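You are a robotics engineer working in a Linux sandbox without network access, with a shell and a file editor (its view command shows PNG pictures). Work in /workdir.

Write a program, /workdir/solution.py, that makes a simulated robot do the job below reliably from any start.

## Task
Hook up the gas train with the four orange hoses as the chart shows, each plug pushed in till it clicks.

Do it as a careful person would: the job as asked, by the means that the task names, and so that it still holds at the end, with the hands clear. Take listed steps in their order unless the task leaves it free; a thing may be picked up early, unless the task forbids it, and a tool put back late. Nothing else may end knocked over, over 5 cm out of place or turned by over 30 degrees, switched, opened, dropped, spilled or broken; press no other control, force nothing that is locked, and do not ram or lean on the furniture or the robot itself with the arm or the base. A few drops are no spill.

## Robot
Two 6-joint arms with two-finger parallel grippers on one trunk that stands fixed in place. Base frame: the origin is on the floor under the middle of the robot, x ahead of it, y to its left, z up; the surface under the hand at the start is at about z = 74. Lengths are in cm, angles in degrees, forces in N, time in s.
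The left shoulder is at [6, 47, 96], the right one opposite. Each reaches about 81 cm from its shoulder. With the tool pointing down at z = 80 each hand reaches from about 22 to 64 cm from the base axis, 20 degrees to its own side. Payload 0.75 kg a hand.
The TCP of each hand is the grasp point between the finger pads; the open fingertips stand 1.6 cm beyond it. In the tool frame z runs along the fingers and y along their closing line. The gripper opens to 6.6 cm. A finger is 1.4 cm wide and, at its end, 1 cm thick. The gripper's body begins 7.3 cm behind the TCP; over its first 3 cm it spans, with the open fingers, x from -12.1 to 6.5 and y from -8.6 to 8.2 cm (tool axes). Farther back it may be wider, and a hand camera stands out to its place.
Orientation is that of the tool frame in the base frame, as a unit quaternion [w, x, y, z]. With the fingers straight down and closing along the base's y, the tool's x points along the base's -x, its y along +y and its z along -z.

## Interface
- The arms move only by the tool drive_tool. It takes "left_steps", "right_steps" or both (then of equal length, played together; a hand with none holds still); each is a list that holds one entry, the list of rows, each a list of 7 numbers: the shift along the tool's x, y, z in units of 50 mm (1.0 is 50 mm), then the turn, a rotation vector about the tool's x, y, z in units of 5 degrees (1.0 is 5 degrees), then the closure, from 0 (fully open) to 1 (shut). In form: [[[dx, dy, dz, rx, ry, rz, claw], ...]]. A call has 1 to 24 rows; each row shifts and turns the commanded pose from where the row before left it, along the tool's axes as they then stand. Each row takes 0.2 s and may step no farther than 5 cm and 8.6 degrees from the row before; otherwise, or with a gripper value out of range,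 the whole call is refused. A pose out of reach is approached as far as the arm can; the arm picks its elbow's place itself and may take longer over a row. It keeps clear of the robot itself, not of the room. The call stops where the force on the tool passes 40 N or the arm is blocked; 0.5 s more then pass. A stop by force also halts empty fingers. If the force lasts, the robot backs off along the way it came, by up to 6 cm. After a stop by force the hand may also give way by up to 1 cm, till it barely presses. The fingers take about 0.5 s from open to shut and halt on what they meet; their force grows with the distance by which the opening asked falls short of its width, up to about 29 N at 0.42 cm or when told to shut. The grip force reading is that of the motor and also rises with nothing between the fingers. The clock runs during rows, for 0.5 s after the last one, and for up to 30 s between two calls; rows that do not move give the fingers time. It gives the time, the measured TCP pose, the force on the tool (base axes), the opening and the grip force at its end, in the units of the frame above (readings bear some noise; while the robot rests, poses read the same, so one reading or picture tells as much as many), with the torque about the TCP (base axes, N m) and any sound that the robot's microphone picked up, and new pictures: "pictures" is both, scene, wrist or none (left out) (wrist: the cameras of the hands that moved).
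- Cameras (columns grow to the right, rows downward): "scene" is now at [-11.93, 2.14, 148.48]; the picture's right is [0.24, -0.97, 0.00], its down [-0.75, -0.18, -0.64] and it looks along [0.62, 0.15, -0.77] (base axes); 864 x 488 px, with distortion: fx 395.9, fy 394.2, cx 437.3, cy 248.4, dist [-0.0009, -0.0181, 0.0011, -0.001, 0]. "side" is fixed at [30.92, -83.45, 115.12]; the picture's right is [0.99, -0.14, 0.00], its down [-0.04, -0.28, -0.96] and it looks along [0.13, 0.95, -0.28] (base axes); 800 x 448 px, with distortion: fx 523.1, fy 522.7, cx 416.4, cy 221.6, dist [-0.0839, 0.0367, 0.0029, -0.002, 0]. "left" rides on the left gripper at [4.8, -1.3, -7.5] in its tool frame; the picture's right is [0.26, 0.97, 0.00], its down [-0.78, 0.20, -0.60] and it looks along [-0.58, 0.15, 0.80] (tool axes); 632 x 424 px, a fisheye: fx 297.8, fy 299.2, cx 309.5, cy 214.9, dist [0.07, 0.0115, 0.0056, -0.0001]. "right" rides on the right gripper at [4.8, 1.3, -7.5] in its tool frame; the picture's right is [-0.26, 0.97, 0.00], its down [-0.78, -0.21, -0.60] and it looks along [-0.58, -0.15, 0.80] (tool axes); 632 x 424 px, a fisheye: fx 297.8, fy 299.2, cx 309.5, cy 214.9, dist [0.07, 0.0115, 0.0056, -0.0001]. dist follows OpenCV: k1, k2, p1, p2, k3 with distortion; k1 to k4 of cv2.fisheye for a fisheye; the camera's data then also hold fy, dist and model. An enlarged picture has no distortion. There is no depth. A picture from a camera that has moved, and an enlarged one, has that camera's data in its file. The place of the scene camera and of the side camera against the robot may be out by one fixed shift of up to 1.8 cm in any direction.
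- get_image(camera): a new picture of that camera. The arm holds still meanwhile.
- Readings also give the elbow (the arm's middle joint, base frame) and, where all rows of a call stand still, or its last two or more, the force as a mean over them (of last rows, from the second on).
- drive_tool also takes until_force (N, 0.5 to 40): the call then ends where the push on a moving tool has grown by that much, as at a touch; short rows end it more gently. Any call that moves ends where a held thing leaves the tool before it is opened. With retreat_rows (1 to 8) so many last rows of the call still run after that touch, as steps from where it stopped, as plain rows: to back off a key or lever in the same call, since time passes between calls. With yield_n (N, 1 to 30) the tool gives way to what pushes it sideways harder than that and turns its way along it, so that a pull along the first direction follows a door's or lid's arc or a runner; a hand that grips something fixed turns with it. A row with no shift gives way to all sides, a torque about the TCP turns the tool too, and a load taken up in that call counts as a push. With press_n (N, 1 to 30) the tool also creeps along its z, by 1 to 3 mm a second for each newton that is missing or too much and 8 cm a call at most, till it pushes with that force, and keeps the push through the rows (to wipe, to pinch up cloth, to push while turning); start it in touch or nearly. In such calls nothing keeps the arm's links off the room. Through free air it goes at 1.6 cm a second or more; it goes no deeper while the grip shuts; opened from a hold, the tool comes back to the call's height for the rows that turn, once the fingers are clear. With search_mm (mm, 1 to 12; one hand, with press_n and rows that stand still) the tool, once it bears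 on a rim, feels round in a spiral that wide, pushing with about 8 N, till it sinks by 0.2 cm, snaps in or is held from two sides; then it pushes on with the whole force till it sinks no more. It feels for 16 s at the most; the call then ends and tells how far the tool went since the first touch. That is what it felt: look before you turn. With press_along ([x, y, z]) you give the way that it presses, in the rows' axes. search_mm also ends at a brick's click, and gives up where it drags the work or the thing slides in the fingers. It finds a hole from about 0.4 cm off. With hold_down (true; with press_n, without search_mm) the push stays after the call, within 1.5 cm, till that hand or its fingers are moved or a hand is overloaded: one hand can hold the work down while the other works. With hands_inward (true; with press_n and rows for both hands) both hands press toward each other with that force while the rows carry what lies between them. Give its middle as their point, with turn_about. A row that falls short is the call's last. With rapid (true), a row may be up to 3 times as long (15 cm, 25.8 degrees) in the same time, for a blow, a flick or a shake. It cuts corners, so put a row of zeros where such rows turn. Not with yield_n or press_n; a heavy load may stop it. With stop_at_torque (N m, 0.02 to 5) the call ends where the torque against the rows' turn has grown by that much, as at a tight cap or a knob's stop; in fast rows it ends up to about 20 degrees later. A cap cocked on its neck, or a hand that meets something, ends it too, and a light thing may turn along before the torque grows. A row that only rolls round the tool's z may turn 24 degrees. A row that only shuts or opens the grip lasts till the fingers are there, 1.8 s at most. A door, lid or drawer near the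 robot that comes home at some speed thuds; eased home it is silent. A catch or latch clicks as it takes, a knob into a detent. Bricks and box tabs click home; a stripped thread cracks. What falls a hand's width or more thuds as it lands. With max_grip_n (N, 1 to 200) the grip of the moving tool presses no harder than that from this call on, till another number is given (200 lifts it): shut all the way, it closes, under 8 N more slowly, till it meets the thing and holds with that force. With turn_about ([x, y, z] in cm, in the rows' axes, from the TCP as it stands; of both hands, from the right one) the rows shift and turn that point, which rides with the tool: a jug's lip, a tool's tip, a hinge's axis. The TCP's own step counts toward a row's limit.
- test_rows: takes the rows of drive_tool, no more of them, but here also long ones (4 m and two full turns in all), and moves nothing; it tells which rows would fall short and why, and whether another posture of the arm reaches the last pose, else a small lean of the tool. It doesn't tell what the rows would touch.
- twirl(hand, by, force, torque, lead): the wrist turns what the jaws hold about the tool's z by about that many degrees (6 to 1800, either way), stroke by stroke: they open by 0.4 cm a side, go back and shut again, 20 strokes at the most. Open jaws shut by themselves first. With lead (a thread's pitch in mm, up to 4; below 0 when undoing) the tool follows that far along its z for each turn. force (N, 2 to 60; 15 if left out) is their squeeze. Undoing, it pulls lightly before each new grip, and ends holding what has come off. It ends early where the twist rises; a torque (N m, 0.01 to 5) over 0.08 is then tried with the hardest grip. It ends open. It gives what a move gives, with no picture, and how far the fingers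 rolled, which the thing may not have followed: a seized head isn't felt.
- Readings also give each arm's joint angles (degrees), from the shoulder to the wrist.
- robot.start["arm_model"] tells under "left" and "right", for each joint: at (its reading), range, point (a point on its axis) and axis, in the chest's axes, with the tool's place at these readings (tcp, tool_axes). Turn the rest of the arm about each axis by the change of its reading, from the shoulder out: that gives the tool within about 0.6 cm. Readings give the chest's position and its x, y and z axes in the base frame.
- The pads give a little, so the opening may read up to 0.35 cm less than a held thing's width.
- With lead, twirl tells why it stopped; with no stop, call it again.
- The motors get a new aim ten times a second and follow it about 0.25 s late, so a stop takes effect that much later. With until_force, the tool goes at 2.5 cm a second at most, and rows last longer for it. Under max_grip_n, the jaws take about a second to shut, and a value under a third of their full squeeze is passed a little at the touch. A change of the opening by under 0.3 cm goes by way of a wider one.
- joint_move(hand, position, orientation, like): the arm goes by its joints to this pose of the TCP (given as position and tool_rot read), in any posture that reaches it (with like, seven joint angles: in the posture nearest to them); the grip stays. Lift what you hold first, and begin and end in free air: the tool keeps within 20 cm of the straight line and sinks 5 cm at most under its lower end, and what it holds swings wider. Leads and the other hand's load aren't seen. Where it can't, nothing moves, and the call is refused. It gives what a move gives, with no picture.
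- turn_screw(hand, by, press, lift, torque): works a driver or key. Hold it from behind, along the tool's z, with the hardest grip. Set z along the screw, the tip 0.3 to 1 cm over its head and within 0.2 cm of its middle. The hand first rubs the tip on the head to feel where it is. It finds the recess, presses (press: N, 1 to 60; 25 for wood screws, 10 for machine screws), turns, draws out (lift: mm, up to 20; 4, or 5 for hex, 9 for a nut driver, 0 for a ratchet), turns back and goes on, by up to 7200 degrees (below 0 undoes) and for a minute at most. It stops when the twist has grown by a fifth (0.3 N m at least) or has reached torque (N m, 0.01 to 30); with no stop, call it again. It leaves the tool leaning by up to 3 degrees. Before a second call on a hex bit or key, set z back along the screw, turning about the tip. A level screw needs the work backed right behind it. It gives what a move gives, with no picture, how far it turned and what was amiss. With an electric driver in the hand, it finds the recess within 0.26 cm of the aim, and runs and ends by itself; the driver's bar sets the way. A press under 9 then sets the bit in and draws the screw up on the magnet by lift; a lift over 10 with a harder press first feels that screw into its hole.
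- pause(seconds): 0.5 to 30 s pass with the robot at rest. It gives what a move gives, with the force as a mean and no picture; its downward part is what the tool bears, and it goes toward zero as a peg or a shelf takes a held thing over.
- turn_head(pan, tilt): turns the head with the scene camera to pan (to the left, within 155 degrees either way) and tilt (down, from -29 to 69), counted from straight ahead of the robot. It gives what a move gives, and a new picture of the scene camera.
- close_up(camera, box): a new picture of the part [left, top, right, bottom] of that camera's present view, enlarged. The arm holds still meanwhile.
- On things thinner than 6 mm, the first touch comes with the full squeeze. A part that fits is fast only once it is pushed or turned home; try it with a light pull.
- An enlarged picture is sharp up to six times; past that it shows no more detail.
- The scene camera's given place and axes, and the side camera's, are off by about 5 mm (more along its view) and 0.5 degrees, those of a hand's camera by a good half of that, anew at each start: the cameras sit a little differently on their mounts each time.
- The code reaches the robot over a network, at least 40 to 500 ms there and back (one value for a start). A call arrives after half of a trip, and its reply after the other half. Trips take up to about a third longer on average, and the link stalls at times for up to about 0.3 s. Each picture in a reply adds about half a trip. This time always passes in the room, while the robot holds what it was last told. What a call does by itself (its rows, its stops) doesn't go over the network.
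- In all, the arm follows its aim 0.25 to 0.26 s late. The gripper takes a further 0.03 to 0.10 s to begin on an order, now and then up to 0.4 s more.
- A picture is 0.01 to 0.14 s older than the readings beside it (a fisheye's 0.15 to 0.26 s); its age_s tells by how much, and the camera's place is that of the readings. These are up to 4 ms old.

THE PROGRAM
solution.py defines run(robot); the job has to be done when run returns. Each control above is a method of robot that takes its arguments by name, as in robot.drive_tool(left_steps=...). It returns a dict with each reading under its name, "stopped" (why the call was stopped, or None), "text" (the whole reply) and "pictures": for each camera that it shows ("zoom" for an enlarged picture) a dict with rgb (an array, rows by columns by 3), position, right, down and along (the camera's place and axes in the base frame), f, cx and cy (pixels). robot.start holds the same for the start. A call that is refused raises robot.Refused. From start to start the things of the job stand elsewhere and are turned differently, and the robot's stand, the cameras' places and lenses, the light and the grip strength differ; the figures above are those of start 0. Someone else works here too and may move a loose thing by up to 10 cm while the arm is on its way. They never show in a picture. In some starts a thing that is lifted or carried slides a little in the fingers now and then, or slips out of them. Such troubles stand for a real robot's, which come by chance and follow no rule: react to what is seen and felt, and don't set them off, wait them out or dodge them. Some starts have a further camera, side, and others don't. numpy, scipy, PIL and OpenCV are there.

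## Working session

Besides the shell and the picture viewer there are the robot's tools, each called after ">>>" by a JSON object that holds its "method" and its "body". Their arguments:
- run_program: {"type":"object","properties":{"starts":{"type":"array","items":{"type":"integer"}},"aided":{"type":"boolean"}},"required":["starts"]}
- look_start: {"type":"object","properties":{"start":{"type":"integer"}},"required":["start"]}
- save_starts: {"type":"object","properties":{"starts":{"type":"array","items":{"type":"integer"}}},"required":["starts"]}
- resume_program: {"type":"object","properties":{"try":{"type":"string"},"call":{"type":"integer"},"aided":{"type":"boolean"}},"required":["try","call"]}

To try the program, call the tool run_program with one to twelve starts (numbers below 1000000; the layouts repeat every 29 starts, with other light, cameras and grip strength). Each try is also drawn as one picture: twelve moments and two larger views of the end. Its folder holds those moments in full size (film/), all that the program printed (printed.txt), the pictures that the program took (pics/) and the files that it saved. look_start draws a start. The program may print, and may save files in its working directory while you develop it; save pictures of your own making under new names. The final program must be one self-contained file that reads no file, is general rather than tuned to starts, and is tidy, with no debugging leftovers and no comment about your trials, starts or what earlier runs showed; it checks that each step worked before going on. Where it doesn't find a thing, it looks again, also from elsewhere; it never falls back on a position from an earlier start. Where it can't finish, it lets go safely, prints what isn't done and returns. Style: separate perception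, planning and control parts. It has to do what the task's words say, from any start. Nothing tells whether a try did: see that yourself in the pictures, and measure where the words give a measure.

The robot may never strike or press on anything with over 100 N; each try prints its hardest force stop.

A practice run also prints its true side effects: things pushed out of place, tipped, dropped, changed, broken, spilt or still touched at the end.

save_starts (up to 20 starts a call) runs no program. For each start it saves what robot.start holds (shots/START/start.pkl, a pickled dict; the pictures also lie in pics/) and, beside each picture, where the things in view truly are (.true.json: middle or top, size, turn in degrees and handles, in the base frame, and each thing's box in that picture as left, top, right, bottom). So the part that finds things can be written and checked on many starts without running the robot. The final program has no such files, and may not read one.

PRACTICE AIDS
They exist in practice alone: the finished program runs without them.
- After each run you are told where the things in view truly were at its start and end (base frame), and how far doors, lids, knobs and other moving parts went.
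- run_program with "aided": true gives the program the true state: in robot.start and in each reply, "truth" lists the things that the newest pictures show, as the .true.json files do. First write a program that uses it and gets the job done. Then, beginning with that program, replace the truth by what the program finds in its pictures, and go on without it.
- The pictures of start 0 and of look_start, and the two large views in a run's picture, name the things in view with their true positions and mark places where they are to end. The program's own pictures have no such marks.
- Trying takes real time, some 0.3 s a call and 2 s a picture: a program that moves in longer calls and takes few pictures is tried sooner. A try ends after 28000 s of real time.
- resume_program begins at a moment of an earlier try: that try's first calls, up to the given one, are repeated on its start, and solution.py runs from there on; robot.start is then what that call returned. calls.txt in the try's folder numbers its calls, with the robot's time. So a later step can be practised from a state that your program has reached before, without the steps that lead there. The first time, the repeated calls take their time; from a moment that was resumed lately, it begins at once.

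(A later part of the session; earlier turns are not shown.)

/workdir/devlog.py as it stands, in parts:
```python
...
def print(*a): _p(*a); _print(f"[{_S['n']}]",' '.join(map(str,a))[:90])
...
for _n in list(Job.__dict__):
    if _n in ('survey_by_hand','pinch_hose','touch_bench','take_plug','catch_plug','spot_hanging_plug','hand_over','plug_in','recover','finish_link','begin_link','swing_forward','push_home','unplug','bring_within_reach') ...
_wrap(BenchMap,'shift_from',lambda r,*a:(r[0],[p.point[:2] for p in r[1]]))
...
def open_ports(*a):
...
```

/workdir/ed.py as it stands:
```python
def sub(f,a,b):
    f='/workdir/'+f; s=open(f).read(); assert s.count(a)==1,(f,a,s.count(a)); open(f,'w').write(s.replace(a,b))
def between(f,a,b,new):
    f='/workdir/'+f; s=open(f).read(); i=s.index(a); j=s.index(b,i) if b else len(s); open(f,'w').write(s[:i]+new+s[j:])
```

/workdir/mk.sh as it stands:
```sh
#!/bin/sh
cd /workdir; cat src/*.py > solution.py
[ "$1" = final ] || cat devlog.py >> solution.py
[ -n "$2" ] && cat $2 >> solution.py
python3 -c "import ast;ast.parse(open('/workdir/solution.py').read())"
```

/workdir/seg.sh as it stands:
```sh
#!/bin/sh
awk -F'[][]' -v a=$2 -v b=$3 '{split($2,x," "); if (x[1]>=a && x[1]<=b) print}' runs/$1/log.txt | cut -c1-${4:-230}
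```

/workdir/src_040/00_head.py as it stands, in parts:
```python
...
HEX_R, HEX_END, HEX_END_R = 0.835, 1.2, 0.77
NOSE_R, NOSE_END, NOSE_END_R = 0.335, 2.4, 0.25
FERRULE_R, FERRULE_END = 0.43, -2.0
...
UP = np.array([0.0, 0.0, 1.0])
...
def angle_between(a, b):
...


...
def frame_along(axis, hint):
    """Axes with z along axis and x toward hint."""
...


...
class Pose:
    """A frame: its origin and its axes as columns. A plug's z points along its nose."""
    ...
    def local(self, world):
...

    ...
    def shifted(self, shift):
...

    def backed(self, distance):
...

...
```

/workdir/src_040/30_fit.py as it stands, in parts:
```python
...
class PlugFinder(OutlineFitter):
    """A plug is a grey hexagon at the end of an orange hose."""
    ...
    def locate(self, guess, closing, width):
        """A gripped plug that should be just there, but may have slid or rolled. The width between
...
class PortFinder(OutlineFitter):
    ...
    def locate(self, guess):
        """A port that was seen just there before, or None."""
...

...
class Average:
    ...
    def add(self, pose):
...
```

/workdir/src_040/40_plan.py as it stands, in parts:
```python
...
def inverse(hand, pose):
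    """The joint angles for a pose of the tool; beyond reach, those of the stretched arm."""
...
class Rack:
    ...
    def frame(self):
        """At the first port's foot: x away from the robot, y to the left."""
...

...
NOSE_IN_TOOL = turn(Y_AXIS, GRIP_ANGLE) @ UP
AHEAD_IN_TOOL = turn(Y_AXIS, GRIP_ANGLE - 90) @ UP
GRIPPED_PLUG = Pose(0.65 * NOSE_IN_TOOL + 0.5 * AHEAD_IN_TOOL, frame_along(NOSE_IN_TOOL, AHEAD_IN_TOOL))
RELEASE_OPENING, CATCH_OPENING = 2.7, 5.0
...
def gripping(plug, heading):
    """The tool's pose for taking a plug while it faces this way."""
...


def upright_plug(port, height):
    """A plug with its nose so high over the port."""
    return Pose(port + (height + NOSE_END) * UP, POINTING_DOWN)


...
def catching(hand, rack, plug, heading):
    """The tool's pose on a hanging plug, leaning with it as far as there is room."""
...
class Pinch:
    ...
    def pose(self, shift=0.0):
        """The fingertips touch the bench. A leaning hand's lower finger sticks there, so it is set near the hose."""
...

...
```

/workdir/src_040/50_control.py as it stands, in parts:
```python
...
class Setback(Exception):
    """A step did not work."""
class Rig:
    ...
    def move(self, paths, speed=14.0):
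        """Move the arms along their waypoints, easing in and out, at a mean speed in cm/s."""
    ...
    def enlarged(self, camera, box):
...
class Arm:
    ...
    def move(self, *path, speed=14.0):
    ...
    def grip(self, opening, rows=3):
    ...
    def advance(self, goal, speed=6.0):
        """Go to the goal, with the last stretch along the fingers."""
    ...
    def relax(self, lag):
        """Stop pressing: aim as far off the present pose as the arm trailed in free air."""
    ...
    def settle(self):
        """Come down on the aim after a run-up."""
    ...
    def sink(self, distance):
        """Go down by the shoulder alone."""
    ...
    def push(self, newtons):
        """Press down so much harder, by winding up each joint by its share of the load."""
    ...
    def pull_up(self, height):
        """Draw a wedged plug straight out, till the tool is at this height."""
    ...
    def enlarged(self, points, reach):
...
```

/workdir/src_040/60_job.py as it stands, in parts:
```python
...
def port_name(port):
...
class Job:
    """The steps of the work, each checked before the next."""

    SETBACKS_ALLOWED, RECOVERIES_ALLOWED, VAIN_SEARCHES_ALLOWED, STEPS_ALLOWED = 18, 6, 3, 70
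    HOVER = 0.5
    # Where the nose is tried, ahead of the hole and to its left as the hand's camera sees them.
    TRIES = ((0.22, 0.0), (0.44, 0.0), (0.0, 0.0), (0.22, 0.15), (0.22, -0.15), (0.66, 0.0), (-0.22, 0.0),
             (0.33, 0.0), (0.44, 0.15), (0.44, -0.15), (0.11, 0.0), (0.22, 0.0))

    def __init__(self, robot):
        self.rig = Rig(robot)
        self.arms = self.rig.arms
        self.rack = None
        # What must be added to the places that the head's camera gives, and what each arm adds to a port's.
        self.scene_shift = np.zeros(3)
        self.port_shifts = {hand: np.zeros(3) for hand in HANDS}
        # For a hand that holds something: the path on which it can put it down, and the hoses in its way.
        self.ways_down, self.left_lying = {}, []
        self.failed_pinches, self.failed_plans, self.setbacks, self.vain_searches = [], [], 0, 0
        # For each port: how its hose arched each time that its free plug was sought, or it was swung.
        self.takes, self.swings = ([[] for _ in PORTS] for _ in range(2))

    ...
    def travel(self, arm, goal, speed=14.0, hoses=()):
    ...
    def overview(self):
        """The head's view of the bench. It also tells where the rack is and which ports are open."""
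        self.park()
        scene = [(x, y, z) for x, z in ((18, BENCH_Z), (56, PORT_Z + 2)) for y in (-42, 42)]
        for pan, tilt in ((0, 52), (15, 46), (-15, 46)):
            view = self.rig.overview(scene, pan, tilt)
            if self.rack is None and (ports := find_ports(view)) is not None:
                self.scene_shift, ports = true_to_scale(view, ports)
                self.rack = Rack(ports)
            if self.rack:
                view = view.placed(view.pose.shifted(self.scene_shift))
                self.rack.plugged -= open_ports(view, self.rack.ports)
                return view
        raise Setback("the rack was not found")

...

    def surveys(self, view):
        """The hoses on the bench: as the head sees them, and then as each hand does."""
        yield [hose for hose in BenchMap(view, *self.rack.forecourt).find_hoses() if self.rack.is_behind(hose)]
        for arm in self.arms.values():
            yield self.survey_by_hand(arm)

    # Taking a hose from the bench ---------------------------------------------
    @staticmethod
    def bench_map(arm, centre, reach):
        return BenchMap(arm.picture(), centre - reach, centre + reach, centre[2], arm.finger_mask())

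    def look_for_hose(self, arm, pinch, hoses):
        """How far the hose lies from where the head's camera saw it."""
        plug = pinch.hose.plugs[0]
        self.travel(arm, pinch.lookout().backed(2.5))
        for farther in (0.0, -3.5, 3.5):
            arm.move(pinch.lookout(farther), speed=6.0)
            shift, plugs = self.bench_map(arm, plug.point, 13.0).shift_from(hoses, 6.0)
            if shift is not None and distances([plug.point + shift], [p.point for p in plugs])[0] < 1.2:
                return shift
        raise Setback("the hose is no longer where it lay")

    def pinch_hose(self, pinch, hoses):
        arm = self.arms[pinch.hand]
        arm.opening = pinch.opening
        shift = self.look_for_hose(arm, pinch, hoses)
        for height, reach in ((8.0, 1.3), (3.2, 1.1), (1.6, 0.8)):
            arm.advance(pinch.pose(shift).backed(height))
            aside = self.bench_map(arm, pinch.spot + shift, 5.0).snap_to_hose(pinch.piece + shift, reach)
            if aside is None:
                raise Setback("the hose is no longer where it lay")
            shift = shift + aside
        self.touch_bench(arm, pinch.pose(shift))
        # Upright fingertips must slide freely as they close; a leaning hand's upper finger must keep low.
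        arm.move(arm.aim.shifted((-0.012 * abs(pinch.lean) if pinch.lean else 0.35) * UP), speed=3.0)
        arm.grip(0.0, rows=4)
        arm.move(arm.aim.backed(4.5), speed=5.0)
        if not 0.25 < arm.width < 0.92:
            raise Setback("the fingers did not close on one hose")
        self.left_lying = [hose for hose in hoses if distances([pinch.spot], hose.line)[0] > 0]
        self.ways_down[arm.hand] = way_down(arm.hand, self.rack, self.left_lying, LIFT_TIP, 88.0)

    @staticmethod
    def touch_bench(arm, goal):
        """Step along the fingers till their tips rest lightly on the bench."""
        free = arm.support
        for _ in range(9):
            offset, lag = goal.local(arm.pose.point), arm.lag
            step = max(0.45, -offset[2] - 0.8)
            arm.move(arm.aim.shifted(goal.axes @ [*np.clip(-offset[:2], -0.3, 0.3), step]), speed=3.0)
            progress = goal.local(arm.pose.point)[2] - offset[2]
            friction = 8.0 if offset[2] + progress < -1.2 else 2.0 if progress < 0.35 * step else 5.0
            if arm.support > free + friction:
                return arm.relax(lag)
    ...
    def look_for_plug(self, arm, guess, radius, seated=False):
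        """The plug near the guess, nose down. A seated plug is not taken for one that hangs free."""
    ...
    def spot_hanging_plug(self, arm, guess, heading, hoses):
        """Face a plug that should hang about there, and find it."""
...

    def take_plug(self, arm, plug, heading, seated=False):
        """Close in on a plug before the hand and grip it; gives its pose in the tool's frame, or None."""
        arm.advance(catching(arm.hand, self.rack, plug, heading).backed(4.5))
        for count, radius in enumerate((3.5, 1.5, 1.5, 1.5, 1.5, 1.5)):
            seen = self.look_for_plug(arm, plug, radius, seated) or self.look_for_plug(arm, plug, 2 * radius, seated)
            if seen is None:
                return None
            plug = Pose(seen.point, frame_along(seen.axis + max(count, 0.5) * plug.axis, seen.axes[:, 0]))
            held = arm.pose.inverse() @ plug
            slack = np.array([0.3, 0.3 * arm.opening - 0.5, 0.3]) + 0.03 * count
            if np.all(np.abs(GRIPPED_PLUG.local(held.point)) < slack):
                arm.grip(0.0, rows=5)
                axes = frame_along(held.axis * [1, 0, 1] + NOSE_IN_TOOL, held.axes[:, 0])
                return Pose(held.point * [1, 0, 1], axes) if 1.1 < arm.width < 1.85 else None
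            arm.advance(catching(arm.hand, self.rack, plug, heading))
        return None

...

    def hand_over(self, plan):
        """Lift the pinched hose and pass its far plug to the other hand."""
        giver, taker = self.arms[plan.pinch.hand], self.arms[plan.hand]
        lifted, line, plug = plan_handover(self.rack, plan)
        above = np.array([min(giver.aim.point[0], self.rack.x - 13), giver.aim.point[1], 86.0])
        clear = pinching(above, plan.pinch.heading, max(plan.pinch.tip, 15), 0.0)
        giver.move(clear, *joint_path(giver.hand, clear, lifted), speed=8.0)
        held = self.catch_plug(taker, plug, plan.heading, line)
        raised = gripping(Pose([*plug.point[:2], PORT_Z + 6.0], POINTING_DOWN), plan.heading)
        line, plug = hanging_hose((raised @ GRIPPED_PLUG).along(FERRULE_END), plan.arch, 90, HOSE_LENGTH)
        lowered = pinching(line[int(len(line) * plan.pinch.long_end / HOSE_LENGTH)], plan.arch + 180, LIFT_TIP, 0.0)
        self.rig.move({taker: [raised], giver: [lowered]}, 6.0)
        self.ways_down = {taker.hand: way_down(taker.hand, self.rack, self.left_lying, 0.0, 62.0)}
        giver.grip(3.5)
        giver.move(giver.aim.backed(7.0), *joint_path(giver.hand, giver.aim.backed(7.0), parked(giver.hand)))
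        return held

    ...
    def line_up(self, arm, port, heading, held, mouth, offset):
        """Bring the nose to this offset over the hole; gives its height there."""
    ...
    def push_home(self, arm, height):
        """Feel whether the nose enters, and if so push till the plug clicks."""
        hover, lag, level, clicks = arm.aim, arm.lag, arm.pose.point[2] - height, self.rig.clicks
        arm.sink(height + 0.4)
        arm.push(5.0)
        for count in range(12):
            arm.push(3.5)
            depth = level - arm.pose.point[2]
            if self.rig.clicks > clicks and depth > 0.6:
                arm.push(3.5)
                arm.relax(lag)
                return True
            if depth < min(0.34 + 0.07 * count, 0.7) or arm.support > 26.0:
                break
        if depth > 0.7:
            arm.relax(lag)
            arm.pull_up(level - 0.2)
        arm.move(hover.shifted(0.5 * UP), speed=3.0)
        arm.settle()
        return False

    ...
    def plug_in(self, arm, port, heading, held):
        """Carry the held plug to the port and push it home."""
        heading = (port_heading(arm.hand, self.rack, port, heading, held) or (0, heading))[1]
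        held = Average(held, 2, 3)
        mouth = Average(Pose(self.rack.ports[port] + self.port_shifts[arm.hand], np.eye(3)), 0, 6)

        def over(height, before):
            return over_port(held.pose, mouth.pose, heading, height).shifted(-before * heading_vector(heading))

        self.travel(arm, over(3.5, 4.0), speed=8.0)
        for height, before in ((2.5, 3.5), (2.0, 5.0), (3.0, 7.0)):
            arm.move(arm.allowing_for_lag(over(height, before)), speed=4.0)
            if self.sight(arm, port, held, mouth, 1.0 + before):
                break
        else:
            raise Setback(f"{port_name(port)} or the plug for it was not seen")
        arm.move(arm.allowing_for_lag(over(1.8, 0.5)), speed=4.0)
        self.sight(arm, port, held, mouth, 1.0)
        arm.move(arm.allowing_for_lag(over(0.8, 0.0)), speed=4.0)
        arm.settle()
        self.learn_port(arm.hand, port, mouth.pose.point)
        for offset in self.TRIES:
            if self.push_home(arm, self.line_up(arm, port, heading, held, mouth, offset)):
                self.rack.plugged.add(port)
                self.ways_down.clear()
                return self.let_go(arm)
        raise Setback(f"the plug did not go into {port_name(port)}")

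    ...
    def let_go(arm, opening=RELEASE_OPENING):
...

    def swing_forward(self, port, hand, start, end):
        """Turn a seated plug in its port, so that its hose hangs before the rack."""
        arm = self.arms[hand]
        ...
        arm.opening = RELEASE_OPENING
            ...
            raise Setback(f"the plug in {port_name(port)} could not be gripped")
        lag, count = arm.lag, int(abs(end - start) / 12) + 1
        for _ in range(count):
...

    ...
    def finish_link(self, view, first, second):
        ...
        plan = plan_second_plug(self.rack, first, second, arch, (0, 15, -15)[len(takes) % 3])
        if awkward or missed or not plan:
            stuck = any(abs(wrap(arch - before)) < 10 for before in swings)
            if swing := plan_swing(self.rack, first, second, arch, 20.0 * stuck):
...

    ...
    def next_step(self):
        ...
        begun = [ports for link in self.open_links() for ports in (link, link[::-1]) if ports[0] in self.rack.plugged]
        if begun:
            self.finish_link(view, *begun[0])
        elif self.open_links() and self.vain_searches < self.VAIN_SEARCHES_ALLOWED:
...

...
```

```bash
cd /workdir && cat > /tmp/e1.py <<'EOF'
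import sys; sys.path.insert(0,'/workdir')
from ed import *
sub('src/40_plan.py','Pose(0.65 * NOSE_IN_TOOL + 0.5 * AHEAD_IN_TOOL','Pose(0.75 * NOSE_IN_TOOL + 0.38 * AHEAD_IN_TOOL')
sub('src/40_plan.py','''def upright_plug(port, height):''','''def sits_well(held, slack=1.0):
    """Whether the fingers have enough of a plug to push it home, and will then be clear of the port."""
    ahead, _, along = GRIPPED_PLUG.local(held.point) / slack
    return ahead < 0.45 and along > -0.3 and angle_between(held.axis, NOSE_IN_TOOL) < 12.0 * slack


def upright_plug(port, height):''')
sub('src/60_job.py','''        self.failed_pinches, self.failed_plans, self.setbacks, self.vain_searches = [], [], 0, 0
''','''        # For a port in which a plug may have stayed without a click: how it was being put in.
        self.doubtful = {}
        self.failed_pinches, self.failed_plans, self.setbacks, self.vain_searches = [], [], 0, 0
''')
sub('src/60_job.py','''                self.rack.plugged -= open_ports(view, self.rack.ports)
                return view
''','''                for port in open_ports(view, self.rack.ports):
                    self.rack.plugged.discard(port)
                    self.doubtful.pop(port, None)
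                return view
''')
between('src/60_job.py','    def take_plug(','    def hand_over(','''    @staticmethod
    def grip_plug(arm, held):
        """Close the fingers on a plug that lies so between them; gives how it then lies, or None."""
        arm.grip(0.0, rows=5)
        if not 1.1 < arm.width < 1.85:
            return None
        held = Pose(held.point * [1, 0, 1], frame_along(held.axis * [1, 0, 1] + NOSE_IN_TOOL, held.axes[:, 0]))
        plug = arm.pose @ held
        view = arm.enlarged([plug.along(FERRULE_END - 0.3), plug.along(NOSE_END)], 1.5)
        seen = PlugFinder(view).locate(plug, arm.pose.axes[:, 1], arm.width)
        return arm.pose.inverse() @ seen if seen else held

    def take_plug(self, arm, plug, heading, seated=False):
        """Close in on a plug before the hand and grip it; gives its pose in the tool's frame, or None."""
        arm.advance(catching(arm.hand, self.rack, plug, heading).backed(4.5))
        for count in range(6):
            radius = 1.5 if count or seated else 3.5
            seen = self.look_for_plug(arm, plug, radius, seated) or self.look_for_plug(arm, plug, 2 * radius, seated)
            if seen is None:
                return None
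            plug = Pose(seen.point, frame_along(seen.axis + max(count, 0.5) * plug.axis, seen.axes[:, 0]))
            held = arm.pose.inverse() @ plug
            slack = np.array([0.27, 0.3 * arm.opening - 0.5, 0.2]) + 0.04 * count
            if np.all(np.abs(GRIPPED_PLUG.local(held.point)) < slack):
                return self.grip_plug(arm, held)
            arm.advance(catching(arm.hand, self.rack, plug, heading))
        return None

    def catch_plug(self, arm, guess, heading, hoses):
        """Find and grip a plug that hangs about there; gives its pose in the tool's frame."""
        for slack in (1.0, 1.1, 1.3, 2.0):
            held = self.take_plug(arm, self.spot_hanging_plug(arm, guess, heading, hoses), heading)
            if held and sits_well(held, slack):
                return held
            print("The hanging plug was badly gripped." if held else "The hanging plug was missed.")
            self.let_go(arm, CATCH_OPENING)
        raise Setback("the fingers did not close well on the plug")

''')
sub('src/60_job.py','''            if depth < min(0.34 + 0.07 * count, 0.7) or arm.support > 26.0:''','''            if not min(0.34 + 0.07 * count, 0.7) < depth < 1.55 or arm.support > 26.0:''')
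between('src/60_job.py','        for offset in self.TRIES:','    @staticmethod\n    def let_go','''        self.doubtful[port] = arm, heading, dict(self.ways_down)
        for count, offset in enumerate(self.TRIES):
            height = self.line_up(arm, port, heading, held, mouth, offset)
            if count > 1 and not sits_well(held.pose, 1.3):
                raise Setback("the plug has slid in the fingers")
            if self.push_home(arm, height):
                self.rack.plugged.add(port)
                self.ways_down, self.doubtful = {}, {}
                return self.let_go(arm)
        raise Setback(f"the plug did not go into {port_name(port)}")

''')
between('src/60_job.py','    def swing_forward(','        lag, count = arm.lag','''    def spot_seated_plug(self, arm, port, heading):
        """Face a port and find the plug in it, if there is one."""
        plug = upright_plug(self.rack.ports[port] + self.port_shifts[arm.hand], -HEX_END)
        arm.opening = RELEASE_OPENING
        self.travel(arm, gripping(plug, heading).backed(9.0))
        arm.move(gripping(plug, heading).backed(7.0), speed=6.0)
        return self.look_for_plug(arm, plug, 2.5, seated=True)

    def take_seated_plug(self, arm, port, plug, heading):
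        held = plug and self.take_plug(arm, plug, heading, seated=True)
        if not held:
            raise Setback(f"the plug in {port_name(port)} could not be gripped")
        return held

    def plug_in_anew(self, port):
        """If a plug has stayed in this port without a click, draw it out and put it in again."""
        arm, heading, ways_down = self.doubtful[port]
        plug = self.spot_seated_plug(arm, port, heading)
        if not plug:
            del self.doubtful[port]
            return
        held = self.take_seated_plug(arm, port, plug, heading)
        lag, level = arm.lag, arm.pose.point[2]
        arm.pull_up(level + 0.6)
        arm.move((lag @ arm.pose).shifted(2.5 * UP), speed=3.0)
        self.ways_down = ways_down
        self.plug_in(arm, port, heading, held)

    def swing_forward(self, port, hand, start, end):
        """Turn a seated plug in its port, so that its hose hangs before the rack."""
        arm = self.arms[hand]
        held = self.take_seated_plug(arm, port, self.spot_seated_plug(arm, port, start), start)
''')
sub('src/60_job.py','''        if awkward or missed or not plan:
''','''        if (awkward or missed or not plan) and len(swings) < self.SWINGS_ALLOWED:
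''')
sub('src/60_job.py','''    SETBACKS_ALLOWED, RECOVERIES_ALLOWED, VAIN_SEARCHES_ALLOWED, STEPS_ALLOWED = 18, 6, 3, 70
''','''    SETBACKS_ALLOWED, RECOVERIES_ALLOWED, VAIN_SEARCHES_ALLOWED, SWINGS_ALLOWED, STEPS_ALLOWED = 18, 6, 3, 7, 70
''')
sub('src/60_job.py','''        if begun:
            self.finish_link''','''        if self.doubtful:
            self.plug_in_anew(min(self.doubtful))
        elif begun:
            self.finish_link''')
sub('devlog.py',"'push_home','unplug'","'push_home','plug_in_anew','grip_plug','unplug'")
EOF
python3 /tmp/e1.py && ./mk.sh dev && (python3 t_swing.py 0 > v/sw0.txt & python3 t_swing.py 1 > v/sw1.txt; wait; cat v/sw0.txt v/sw1.txt)
```

```text
53.8 26 0 2 left 1 1 1 0 0 0 0 0 0
53.8 26 1 3 left 3 2 1 0 0 0 0 0 0
53.8 26 3 1 right 2 1 1 0 0 0 0 0 0
53.8 26 4 5 left 2 1 1 0 0 0 0 0 0
53.8 26 5 4 right 2 1 1 0 0 0 0 0 0
53.8 26 7 6 right 1 1 1 0 0 0 0 0 0
53.8 37 0 2 left 2 1 1 0 0 0 0 0 0
53.8 37 1 3 left 5 3 1 0 0 0 0 0 0
53.8 37 4 5 left 2 1 1 0 0 0 0 0 0
53.8 37 5 4 right 2 1 1 0 0 0 0 0 0
53.8 37 6 7 left 2 1 1 0 0 0 0 0 0
53.8 37 7 6 right 1 1 1 0 0 0 0 0 0
46.3 32 0 2 left 1 1 1 0 0 0 0 0 0
46.3 32 1 3 left 3 2 1 0 0 0 0 0 0
46.3 32 4 5 left 2 1 1 0 0 0 0 1 0
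46.3 32 5 4 right 2 1 1 0 0 0 0 0 0
46.3 32 6 7 left 2 1 1 0 0 0 0 0 0
46.3 32 7 6 right 1 1 1 0 0 0 0 0 0
53.8 16 0 2 left 1 1 1 0 0 0 0 0 0
53.8 16 2 0 right 3 2 1 0 0 0 0 0 0
53.8 16 1 3 left 2 1 1 0 0 0 0 0 0
53.8 16 3 1 right 2 1 1 0 0 0 0 0 0
53.8 16 5 4 right 1 1 1 0 0 0 0 0 0
53.8 16 7 6 right 1 1 1 0 0 0 0 0 0
46.3 15 0 2 left 1 1 1 0 0 0 0 0 0
46.3 15 2 0 right 2 1 1 0 0 0 1 0 0
46.3 15 1 3 left 2 1 1 0 0 0 0 0 0
46.3 15 3 1 right 2 1 1 0 0 0 0 0 0
46.3 15 5 4 right 1 1 1 0 0 0 0 0 0
46.3 15 7 6 right 1 1 1 0 0 0 0 0 0
41.8 21 0 2 left 1 1 1 0 0 1 1 2 2
41.8 21 2 0 right 1 1 1 0 1 1 1 2 3
41.8 21 1 3 left 2 1 1 0 1 1 2 2 1
41.8 21 3 1 right 2 1 1 0 1 1 2 2 3
41.8 21 4 5 left 2 1 1 0 1 1 2 1 1
41.8 21 5 4 right 1 1 1 0 1 1 2 1 1
41.8 21 7 6 right 1 1 1 0 0 1 1 2 2
```

```bash
cd /workdir && cat > /tmp/e2.py <<'EOF'
import sys; sys.path.insert(0,'/workdir')
from ed import *
sub('src/60_job.py','''        arm.move(gripping(plug, heading).backed(7.0), speed=6.0)
        return self.look_for_plug(arm, plug, 2.5, seated=True)
''','''        for back, higher in ((7.0, 0.0), (5.0, 1.0)):
            arm.move(gripping(plug, heading).backed(back).shifted(higher * UP), speed=6.0)
            if seen := self.look_for_plug(arm, plug, 2.5, seated=True):
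                return seen
        return None
''')
EOF
python3 /tmp/e2.py; cat > x_loose.py <<'EOF'

_ph=Job.push_home; _pi2=Job.plug_in; _cnt=[0]; _done=set()
def _plug_in(self,arm,port,*a):
    _cnt[0]=port; return _pi2(self,arm,port,*a)
Job.plug_in=_plug_in
def _forced(self,arm,height):
    port=_cnt[0]; k=len(self.rack.plugged)
    if port in _done or k not in (0,1,3,4,6,7): return _ph(self,arm,height)
    hover, lag, level = arm.aim, arm.lag, arm.pose.point[2] - height
    if k in (3,):
        _done.add(port); raise Setback('forced slid')
    arm.sink(height + 0.4); arm.push(5.0)
    for count in range(12):
        arm.push(3.5)
        depth = level - arm.pose.point[2]
        if depth>0.72 or depth< min(0.34 + 0.07 * count, 0.7): break
    if depth>0.72:
        _done.add(port); arm.relax(lag); self.ways_down.clear(); raise Setback('forced loose')
    arm.move(hover.shifted(0.5 * UP), speed=3.0); arm.settle(); return False
Job.push_home=_forced
EOF
./mk.sh dev x_loose.py
```

```text
(no output)
```

>>> {"method": "run_program", "body": {"starts": [245,217,252,216]}}

```text
start 245: the simulator could not run this start; take another

start 217: the simulator could not run this start; take another

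start 252: the program ran to its end; ended at 1501 s after 604 calls; force stops 0; side effects: none; picture: runs/041_start252/film.png
truly, at the start (base frame, cm): orange hose middle [40.7, 12.8, 74.4]; hose plug middle [40.2, 28.3, 74.7], turned 179.0 degrees; hose plug middle [41.9, -2.7, 74.7], turned -175.0 degrees; orange hose middle [37.3, 1.2, 74.4]; hose plug middle [35.8, 16.6, 74.7], turned -174.0 degrees; hose plug middle [39.0, -14.2, 74.7], turned -174.0 degrees; orange hose middle [32.3, 12.9, 74.4]; hose plug middle [32.5, 28.4, 74.7], turned 179.0 degrees; hose plug middle [32.2, -2.6, 74.7], turned 179.0 degrees; orange hose middle [25.9, -9.6, 74.4]; hose plug middle [24.9, 5.8, 74.7], turned -176.0 degrees; hose plug middle [26.9, -25.1, 74.7], turned -176.0 degrees
truly, at the end (base frame, cm): orange hose middle [40.7, 12.8, 74.4]; hose plug middle [40.2, 28.3, 74.7], turned 179.0 degrees; hose plug middle [41.9, -2.7, 74.7], turned -175.0 degrees; orange hose middle [47.1, -2.7, 99.1]; hose plug middle [47.4, 1.0, 90.8], turned 61.0 degrees; hose plug middle [47.5, -7.0, 90.8], turned 10.0 degrees; orange hose middle [47.4, 11.8, 98.8]; hose plug middle [47.5, 17.0, 90.9], turned -4.0 degrees; hose plug middle [47.6, 5.0, 90.9], turned 132.0 degrees; orange hose middle [43.5, -10.3, 89.2]; hose plug middle [41.0, -4.4, 76.2], turned 66.0 degrees; hose plug middle [47.3, -19.6, 91.5], turned -25.0 degrees; ampoule case middle [33.5, 47.0, 74.9], turned -10.0 degrees; brown mailer right inner wall middle [34.7, 56.3, 74.1], turned to 0.0 degrees (shut 90.0, open 0.0); brown mailer right wall top middle [34.7, 59.5, 74.1], turned to 0.0 degrees (shut 90.0, open 0.0); pressure plate middle [45.0, -56.0, 75.1], turned -90.0 degrees
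truly, parts that move: brown mailer right inner wall turns from 90 (shut) to 0 (open) degrees: 0 at the start, 0 to 0 on the way, 0 at the end; brown mailer right wall top turns from 90 (shut) to 0 (open) degrees: 0 at the start, 0 to 0 on the way, 0 at the end; brown mailer right front ear turns from 90 (shut) to 0 (open) degrees: -0 at the start, -0 to -0 on the way, -0 at the end
[53] Setback: forced loose
[67] Setback: the plug in the red port of the washer could not be gripped
[146] Setback: forced loose
[303] Setback: forced slid
[390] Setback: forced loose
[404] Setback: the plug in the red port of the bubbler could not be gripped
[419] Setback: the plug in the red port of the bubbler could not be gripped
[434] Setback: the plug in the red port of the bubbler could not be gripped
[449] Setback: the plug in the red port of the bubbler could not be gripped
[464] Setback: the plug in the red port of the bubbler could not be gripped
[479] Setback: the plug in the red port of the bubbler could not be gripped
[494] Setback: the plug in the red port of the bubbler could not be gripped
[509] Setback: the plug in the red port of the bubbler could not be gripped
[524] Setback: the plug in the red port of the bubbler could not be gripped
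[539] Setback: the plug in the red port of the bubbler could not be gripped
[554] Setback: the plug in the red port of the bubbler could not be gripped
[569] Setback: the plug in the red port of the bubbler could not be gripped
[584] Setback: the plug in the red port of the bubbler could not be gripped
[599] Setback: the plug in the red port of the bubbler could not be gripped
[604] Not done: the blue port of the gas in is not joined to the white port of the trap.
[604] Not done: the white port of the dryer is not joined to the red port of the bubbler.

start 216: the program ran to its end; ended at 1787 s after 835 calls; force stops 0; side effects: none; picture: runs/041_start216/film.png
truly, at the start (base frame, cm): orange hose middle [43.5, 12.6, 74.4]; hose plug middle [42.1, 28.0, 74.7], turned -175.0 degrees; hose plug middle [44.9, -2.8, 74.7], turned -175.0 degrees; orange hose middle [40.8, 4.8, 74.4]; hose plug middle [41.1, 20.3, 74.7], turned 179.0 degrees; hose plug middle [40.5, -10.7, 74.7], turned 179.0 degrees; orange hose middle [33.9, 3.6, 74.4]; hose plug middle [31.1, 18.9, 74.7], turned -169.0 degrees; hose plug middle [36.5, -11.6, 74.7], turned -170.0 degrees; orange hose middle [31.3, -6.7, 74.4]; hose plug middle [26.7, 8.0, 74.7], turned -158.0 degrees; hose plug middle [33.7, -21.9, 74.7], turned -177.0 degrees; ampoule case middle [38.5, 47.0, 74.9], turned -10.0 degrees
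truly, at the end (base frame, cm): orange hose middle [52.3, -15.1, 98.9]; hose plug middle [52.5, -11.0, 90.8], turned 35.0 degrees; hose plug middle [52.6, -20.0, 90.8], turned 116.0 degrees; orange hose middle [52.6, 10.7, 98.7]; hose plug middle [52.6, 17.0, 90.8], turned -94.0 degrees; hose plug middle [52.4, 5.0, 90.9], turned -10.0 degrees; orange hose middle [52.5, 19.7, 98.7]; hose plug middle [52.5, 13.0, 90.8], turned 167.0 degrees; hose plug middle [52.5, 26.0, 90.9], turned 71.0 degrees; orange hose middle [52.0, -2.9, 99.0]; hose plug middle [52.5, 1.0, 90.8], turned 60.0 degrees; hose plug middle [52.5, -7.1, 90.8], turned 7.0 degrees; ampoule case middle [38.5, 47.0, 74.9], turned -10.0 degrees; brown mailer right inner wall middle [39.8, 56.3, 74.1], turned to 0.0 degrees (shut 90.0, open 0.0); brown mailer right wall top middle [39.8, 59.5, 74.1], turned to 0.0 degrees (shut 90.0, open 0.0); brown mailer right front ear middle [31.6, 63.6, 74.1], turned to -0.0 degrees (shut 90.0, open 0.0)
truly, parts that move: brown mailer right inner wall turns from 90 (shut) to 0 (open) degrees: 0 at the start, 0 to 0 on the way, 0 at the end; brown mailer right wall top turns from 90 (shut) to 0 (open) degrees: 0 at the start, 0 to 0 on the way, 0 at the end; brown mailer right front ear turns from 90 (shut) to 0 (open) degrees: -0 at the start, -0 to -0 on the way, -0 at the end; brown mailer right outer wall turns from 90 (shut) to 0 (open) degrees: -0 at the start, -0 to -0 on the way, -0 at the end
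[59] Setback: forced loose
[75] Setback: the plug in the white port of the washer could not be gripped
[92] Setback: the plug in the white port of the washer could not be gripped
[109] Setback: the plug in the white port of the washer could not be gripped
[124] Setback: the plug in the white port of the washer could not be gripped
[173] Setback: the plug could not be lined up with the white port of the washer
[231] Setback: forced loose
[404] Setback: forced slid
[522] Setback: forced loose
[663] Setback: forced loose
[781] Setback: forced loose
```

```bash
cd /workdir; ls runs | tail -4; ./seg.sh 041_start252 390 420 200
```

```text
041_start216
041_start217
041_start245
041_start252
[390   956s]     r [ 47.99 -18.65  93.19] F[-3 -4 -1] w1.58 q[ 49  18 112 -87  41 117] 
[390   956s] Setback: forced loose
[390   956s] == recover [1]
[391   958s]     r [ 48.08 -18.57  93.33] F[-2 -1  1] w2.68 q[ 49  18 112 -88  41 118] 
[392   959s]     r [ 42.49 -18.57  96.67] F[ 4  4 -3] w2.68 q[ 56   9 118 -80  47 113] 
[393   964s]     r [ 27.99 -43.04 103.62] F[ 1  1 -1] w2.68 q[ 11 -25 119   0  87  10] 
[394   965s]     r [ 27.97 -43.03 103.69] F[4 0 2] w2.68 q[ 11 -25 119   0  87  10] 
[396   966s] OPEN [0, 2, 6]
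[396   966s] == plug_in_anew [7]
[397   972s]     r [ 39.93 -19.13  96.97] F[-1 -1  3] w2.68 q[ 59   6 122 -79  49 114] 
[398   973s]     r [ 41.09 -19.03  95.56] F[-3 -3  1] w2.68 q[ 57   8 121 -81  47 116] 
[399   973s] PlugFinder find [ 47.8  -18.26  92.8 ] [ 0.46 -0.12 -0.88] s0.50 d[-0.29  0.49  0.62] 
[399   973s] == take_plug [0]
[400   979s]     r [ 42.85 -18.02  93.73] F[-2 -3  2] w2.68 q[  60   26  124 -115   73  145] 
[401   979s] PlugFinder find [ 47.81 -17.38  92.98] [ 0.74 -0.13 -0.66] s0.50 d[0.02 0.88 0.19] 
[402   984s]     r [ 47.09 -17.19  93.15] F[-2 -1  4] w2.68 q[  54   37  117 -130   84  149] 
[403   984s] PlugFinder find [ 47.44 -17.7   93.16] [ 0.92 -0.38 -0.06] s0.43 d[-0.37 -0.32  0.17] 
[404   984s] PlugFinder find [ 47.46 -17.68  93.13] [ 0.92 -0.38 -0.06] s0.48 d[-0.35 -0.3   0.15] 
[404   984s] Setback: the plug in the red port of the bubbler could not be gripped
[404   984s] == recover [1]
[405   990s]     r [ 47.13 -17.18  93.21] F[-2 -1  3] w2.68 q[  54   37  117 -130   84  149] 
[406   992s]     r [ 40.68 -17.65  91.75] F[ 2  2 -1] w2.68 q[  62   37  124 -121   91  154] 
[407   997s]     r [ 31.84 -46.9   99.27] F[ 0  1 -3] w2.68 q[ 25  -8 121 -33  88  49] 
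[408  1000s]     r [ 27.69 -42.92 103.19] F[ 0  1 -2] w2.68 q[ 11 -25 120   0  87  11] 
[409  1001s]     r [ 27.69 -42.91 103.22] F[ 0  1 -3] w2.68 q[ 11 -25 120   0  87  11] 
[411  1003s] OPEN [0, 2, 6]
[411  1003s] == plug_in_anew [7]
[412  1008s]     r [ 39.96 -19.15  96.91] F[-1 -1  2] w2.68 q[ 59   6 122 -79  49 114] 
[413  1009s]     r [ 41.16 -19.04  95.65] F[-3 -3  1] w2.68 q[ 57   8 121 -81  47 115] 
[414  1009s] PlugFinder find [ 47.78 -18.21  92.89] [ 0.39 -0.13 -0.91] s0.49 d[-0.31  0.53  0.71] 
[414  1009s] == take_plug [0]
[415  1015s]     r [ 42.79 -17.92  94.09] F[-3 -2  2] w2.68 q[  60   23  123 -111   69  140] 
[416  1015s] PlugFinder find [ 47.87 -17.43  92.97] [ 0.66 -0.16 -0.73] s0.51 d[0.1  0.78 0.09] 
[417  1020s]     r [ 47.2  -17.19  93.13] F[-3 -3  3] w2.68 q[  54   34  117 -125   77  145] 
[418  1020s] PlugFinder find [ 47.57 -17.7   93.04] [ 0.87 -0.41 -0.28] s0.42 d[-0.31 -0.27  0.06] 
[419  1020s] PlugFinder find [ 47.78 -17.71  93.27] [ 0.85 -0.41 -0.33] s0.48 d[-0.09 -0.28  0.3 ] 
[419  1020s] Setback: the plug in the red port of the bubbler could not be gripped
[419  1020s] == recover [1]
[420  1026s]     r [ 47.28 -17.19  93.14] F[-2 -2  2] w2.68 q[  54   34  117 -125   77  145] 
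```

```bash
cd /workdir && ./seg.sh 041_start216 59 92 200
```

```text
[ 59   131s]     l [52.27  1.59 91.99] F[-5  4  2] w1.44 q[ 54  39  76 -71  34  92] 
[ 59   131s] Setback: forced loose
[ 59   131s] == recover [1]
[ 60   133s]     l [52.26  1.49 91.97] F[-2  3  2] w2.74 q[ 54  39  76 -71  34  92] 
[ 61   134s]     l [47.02  3.28 94.67] F[ 4 -7 -1] w2.74 q[ 58  29  88 -73  37  97] 
[ 62   139s]     l [ 28.19  42.85 103.83] F[ 4 -2  1] w2.74 q[ 10 -26 119   1  86  10] 
[ 63   140s]     l [ 27.9   43.06 103.78] F[0 1 1] w2.74 q[ 10 -26 119   0  87  10] 
[ 65   141s] OPEN [0, 1, 2, 3, 5, 7]
[ 65   141s] == plug_in_anew [4]
[ 66   147s]     l [43.94  4.25 95.01] F[-2  5  1] w2.74 q[ 61  25  95 -76  40 100] 
[ 67   148s]     l [45.16  3.48 93.84] F[-4  5  1] w2.74 q[ 60  28  92 -77  39 100] 
[ 68   148s] PlugFinder find [51.89  1.57 91.02] [ 0.4  -0.08 -0.91] s0.60 d[0.   0.06 0.18] 
[ 68   148s] == take_plug [-15]
[ 69   155s]     l [47.48  3.03 92.29] F[-1  2  2] w2.74 q[  60   39   95 -120   56  140] 
[ 70   155s] PlugFinder find [52.69  2.12 91.03] [ 0.35 -0.03 -0.94] s0.56 d[0.8  0.55 0.01] 
[ 71   160s]     l [51.62  1.9  91.28] F[-4  5  3] w2.74 q[  56   44   87 -120   49  135] 
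[ 72   160s] PlugFinder find [52.73  1.91 91.14] [ 0.65 -0.04 -0.76] s0.48 d[ 0.04 -0.21  0.11] 
[ 73   165s]     l [52.05  2.18 91.54] F[-4  5  2] w2.74 q[  56   47   86 -128   57  139] 
[ 74   165s] PlugFinder find [52.89  2.05 91.21] [ 0.8  -0.07 -0.6 ] s0.43 d[0.17 0.14 0.07] 
[ 75   165s] PlugFinder find [52.8   2.1  91.08] [ 0.93 -0.05 -0.35] s0.43 d[ 0.07  0.2  -0.06] 
[ 75   165s] Setback: the plug in the white port of the washer could not be gripped
[ 75   165s] == recover [1]
[ 76   172s]     l [52.12  2.1  91.54] F[-3  4  2] w2.74 q[  56   47   86 -128   57  139] 
[ 77   174s]     l [45.82  4.01 90.47] F[ 3 -5 -4] w2.74 q[  62   42  100 -126   65  143] 
[ 78   179s]     l [ 31.97  44.74 102.08] F[ 4 -2  1] w2.74 q[ 17 -16 116 -16  84  27] 
[ 79   181s]     l [ 28.05  42.92 103.66] F[ 3 -2  1] w2.74 q[ 11 -25 119   0  87  11] 
[ 80   182s]     l [ 28.04  42.92 103.65] F[ 4 -2  2] w2.74 q[ 11 -25 119   0  87  11] 
[ 82   183s] OPEN [0, 1, 2, 3, 5, 7]
[ 82   183s] == plug_in_anew [4]
[ 83   189s]     l [43.94  4.2  94.99] F[-4  6  2] w2.74 q[ 61  26  95 -76  40 100] 
[ 84   190s]     l [45.18  3.45 93.84] F[-4  5  1] w2.74 q[ 60  28  92 -77  39 100] 
[ 85   190s] PlugFinder find [51.84  1.5  91.08] [ 0.41 -0.07 -0.91] s0.58 d[-0.04 -0.01  0.24] 
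[ 85   190s] == take_plug [-15]
[ 86   196s]     l [47.41  3.02 92.22] F[-1  3  1] w2.74 q[  60   40   95 -120   56  140] 
[ 87   196s] PlugFinder find [52.8   2.05 91.  ] [ 0.42 -0.02 -0.91] s0.55 d[ 0.96  0.55 -0.08] 
[ 88   201s]     l [51.61  1.8  91.31] F[-5  5  2] w2.74 q[  56   45   86 -123   51  136] 
[ 89   201s] PlugFinder find [52.74  1.88 91.12] [ 0.7  -0.01 -0.71] s0.42 d[-0.06 -0.17  0.12] 
[ 90   206s]     l [52.08  2.06 91.5 ] F[-5  5  3] w2.74 q[  56   49   86 -132   60  139] 
[ 91   206s] PlugFinder find [53.31  1.92 91.47] [ 0.95 -0.15 -0.28] s0.34 d[0.57 0.03 0.35] 
[ 92   206s] PlugFinder find [53.23  1.94 91.42] [ 0.96 -0.15 -0.23] s0.41 d[0.48 0.06 0.29] 
[ 92   206s] Setback: the plug in the white port of the washer could not be gripped
[ 92   206s] == recover [1]
```

```bash
cd /workdir && ls runs/041_start216/pics | sed -n 10,40p | tr '\n' ' '; cat vr.py; ls runs/041_start245 runs/041_start217
```

```text
002_scene.png 003_zoom.json 003_zoom.png 008_right.json 008_right.png 010_right.json 010_right.png 013_right.json 013_right.png 015_right.json 015_right.png 030_zoom.json 030_zoom.png 033_zoom.json 033_zoom.png 036_zoom.json 036_zoom.png 039_zoom.json 039_zoom.png 042_zoom.json 042_zoom.png 050_zoom.json 050_zoom.png 053_zoom.json 053_zoom.png 057_zoom.json 057_zoom.png 059_zoom.json 059_zoom.png 067_zoom.json 067_zoom.png # vr.py RUN from to [cols] [scale]: recorded fits drawn on their pictures
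from dev import *
import os
d='runs/'+sys.argv[1]; a,b=int(sys.argv[2]),int(sys.argv[3]); ims={}
if os.path.exists('v/a.png'): os.remove('v/a.png')
for r in records(d):
    if a<=r['n']<=b and r['file']:
        ims.setdefault(r['n'],[r['file'],[]])[1].append((plug_outline if r['cls']=='PlugFinder' else port_outline, r['res'] and Pose(*r['res'][:2])))
step=int(sys.argv[6]) if len(sys.argv)>6 else 1
out=[]
for n,(f,fits) in list(ims.items())[::step]:
    im=draw(View(load(f)),fits); k=520/max(im.shape[:2]); im=cv2.resize(im,None,fx=k,fy=k,interpolation=cv2.INTER_AREA)
    cv2.putText(im,str(n),(5,25),0,0.8,(0,255,255),2); out.append(im)
montage(out,'v/a.png',int(sys.argv[4]) if len(sys.argv)>4 else 3,float(sys.argv[5]) if len(sys.argv)>5 else 1.0)
runs/041_start217:
log.txt
pics
printed.txt
rec.pkl
solution.py

runs/041_start245:
log.txt
pics
printed.txt
rec.pkl
solution.py
```

```bash
cd /workdir && rm -f v/a.png; python3 vr.py 041_start216 66 76 4 0.8; cp v/a.png v/b.png; python3 vr.py 041_start252 397 404 3 0.8; tail -3 runs/041_start245/log.txt runs/041_start217/log.txt | cut -c1-200; cat runs/041_start245/printed.txt runs/041_start217/printed.txt
```

```text
[56] Setback: forced loose
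[108] Setback: the plug could not be lined up with the white port of the washer
[143] The hanging plug was missed.
[176] Setback: forced loose
[262] Setback: the plug has slid in the fingers
[321] Setback: forced loose
[335] Setback: the plug in the red port of the washer could not be gripped
[350] Setback: the plug in the red port of the washer could not be gripped
[365] Setback: the plug in the red port of the washer could not be gripped
[487] Setback: the plug has slid in the fingers
[546] Setback: stopped in row 1 (left hand): the held thing left the tool; the commanded pose is
[787] Setback: forced loose
[921] Setback: forced loose
[51] Setback: forced loose
[133] Setback: forced loose
[151] Setback: the plug in the blue port of the gas in could not be gripped
[172] Setback: the plug in the blue port of the gas in could not be gripped
[189] Setback: the plug in the blue port of the gas in could not be gripped
[204] Setback: the plug in the blue port of the gas in could not be gripped
[219] Setback: the plug in the blue port of the gas in could not be gripped
[236] Setback: the plug in the blue port of the gas in could not be gripped
[253] Setback: the plug in the blue port of the gas in could not be gripped
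[424] Setback: the plug did not go into the blue port of the gas in
[580] Setback: forced slid
[667] Setback: stopped in row 5 (left hand): the held thing left the tool; the commanded pose is
[704] The hanging plug was badly gripped.
[737] Setback: forced loose
[881] Setback: the plug did not go into the red port of the dryertail: option used in invalid context -- 3
```

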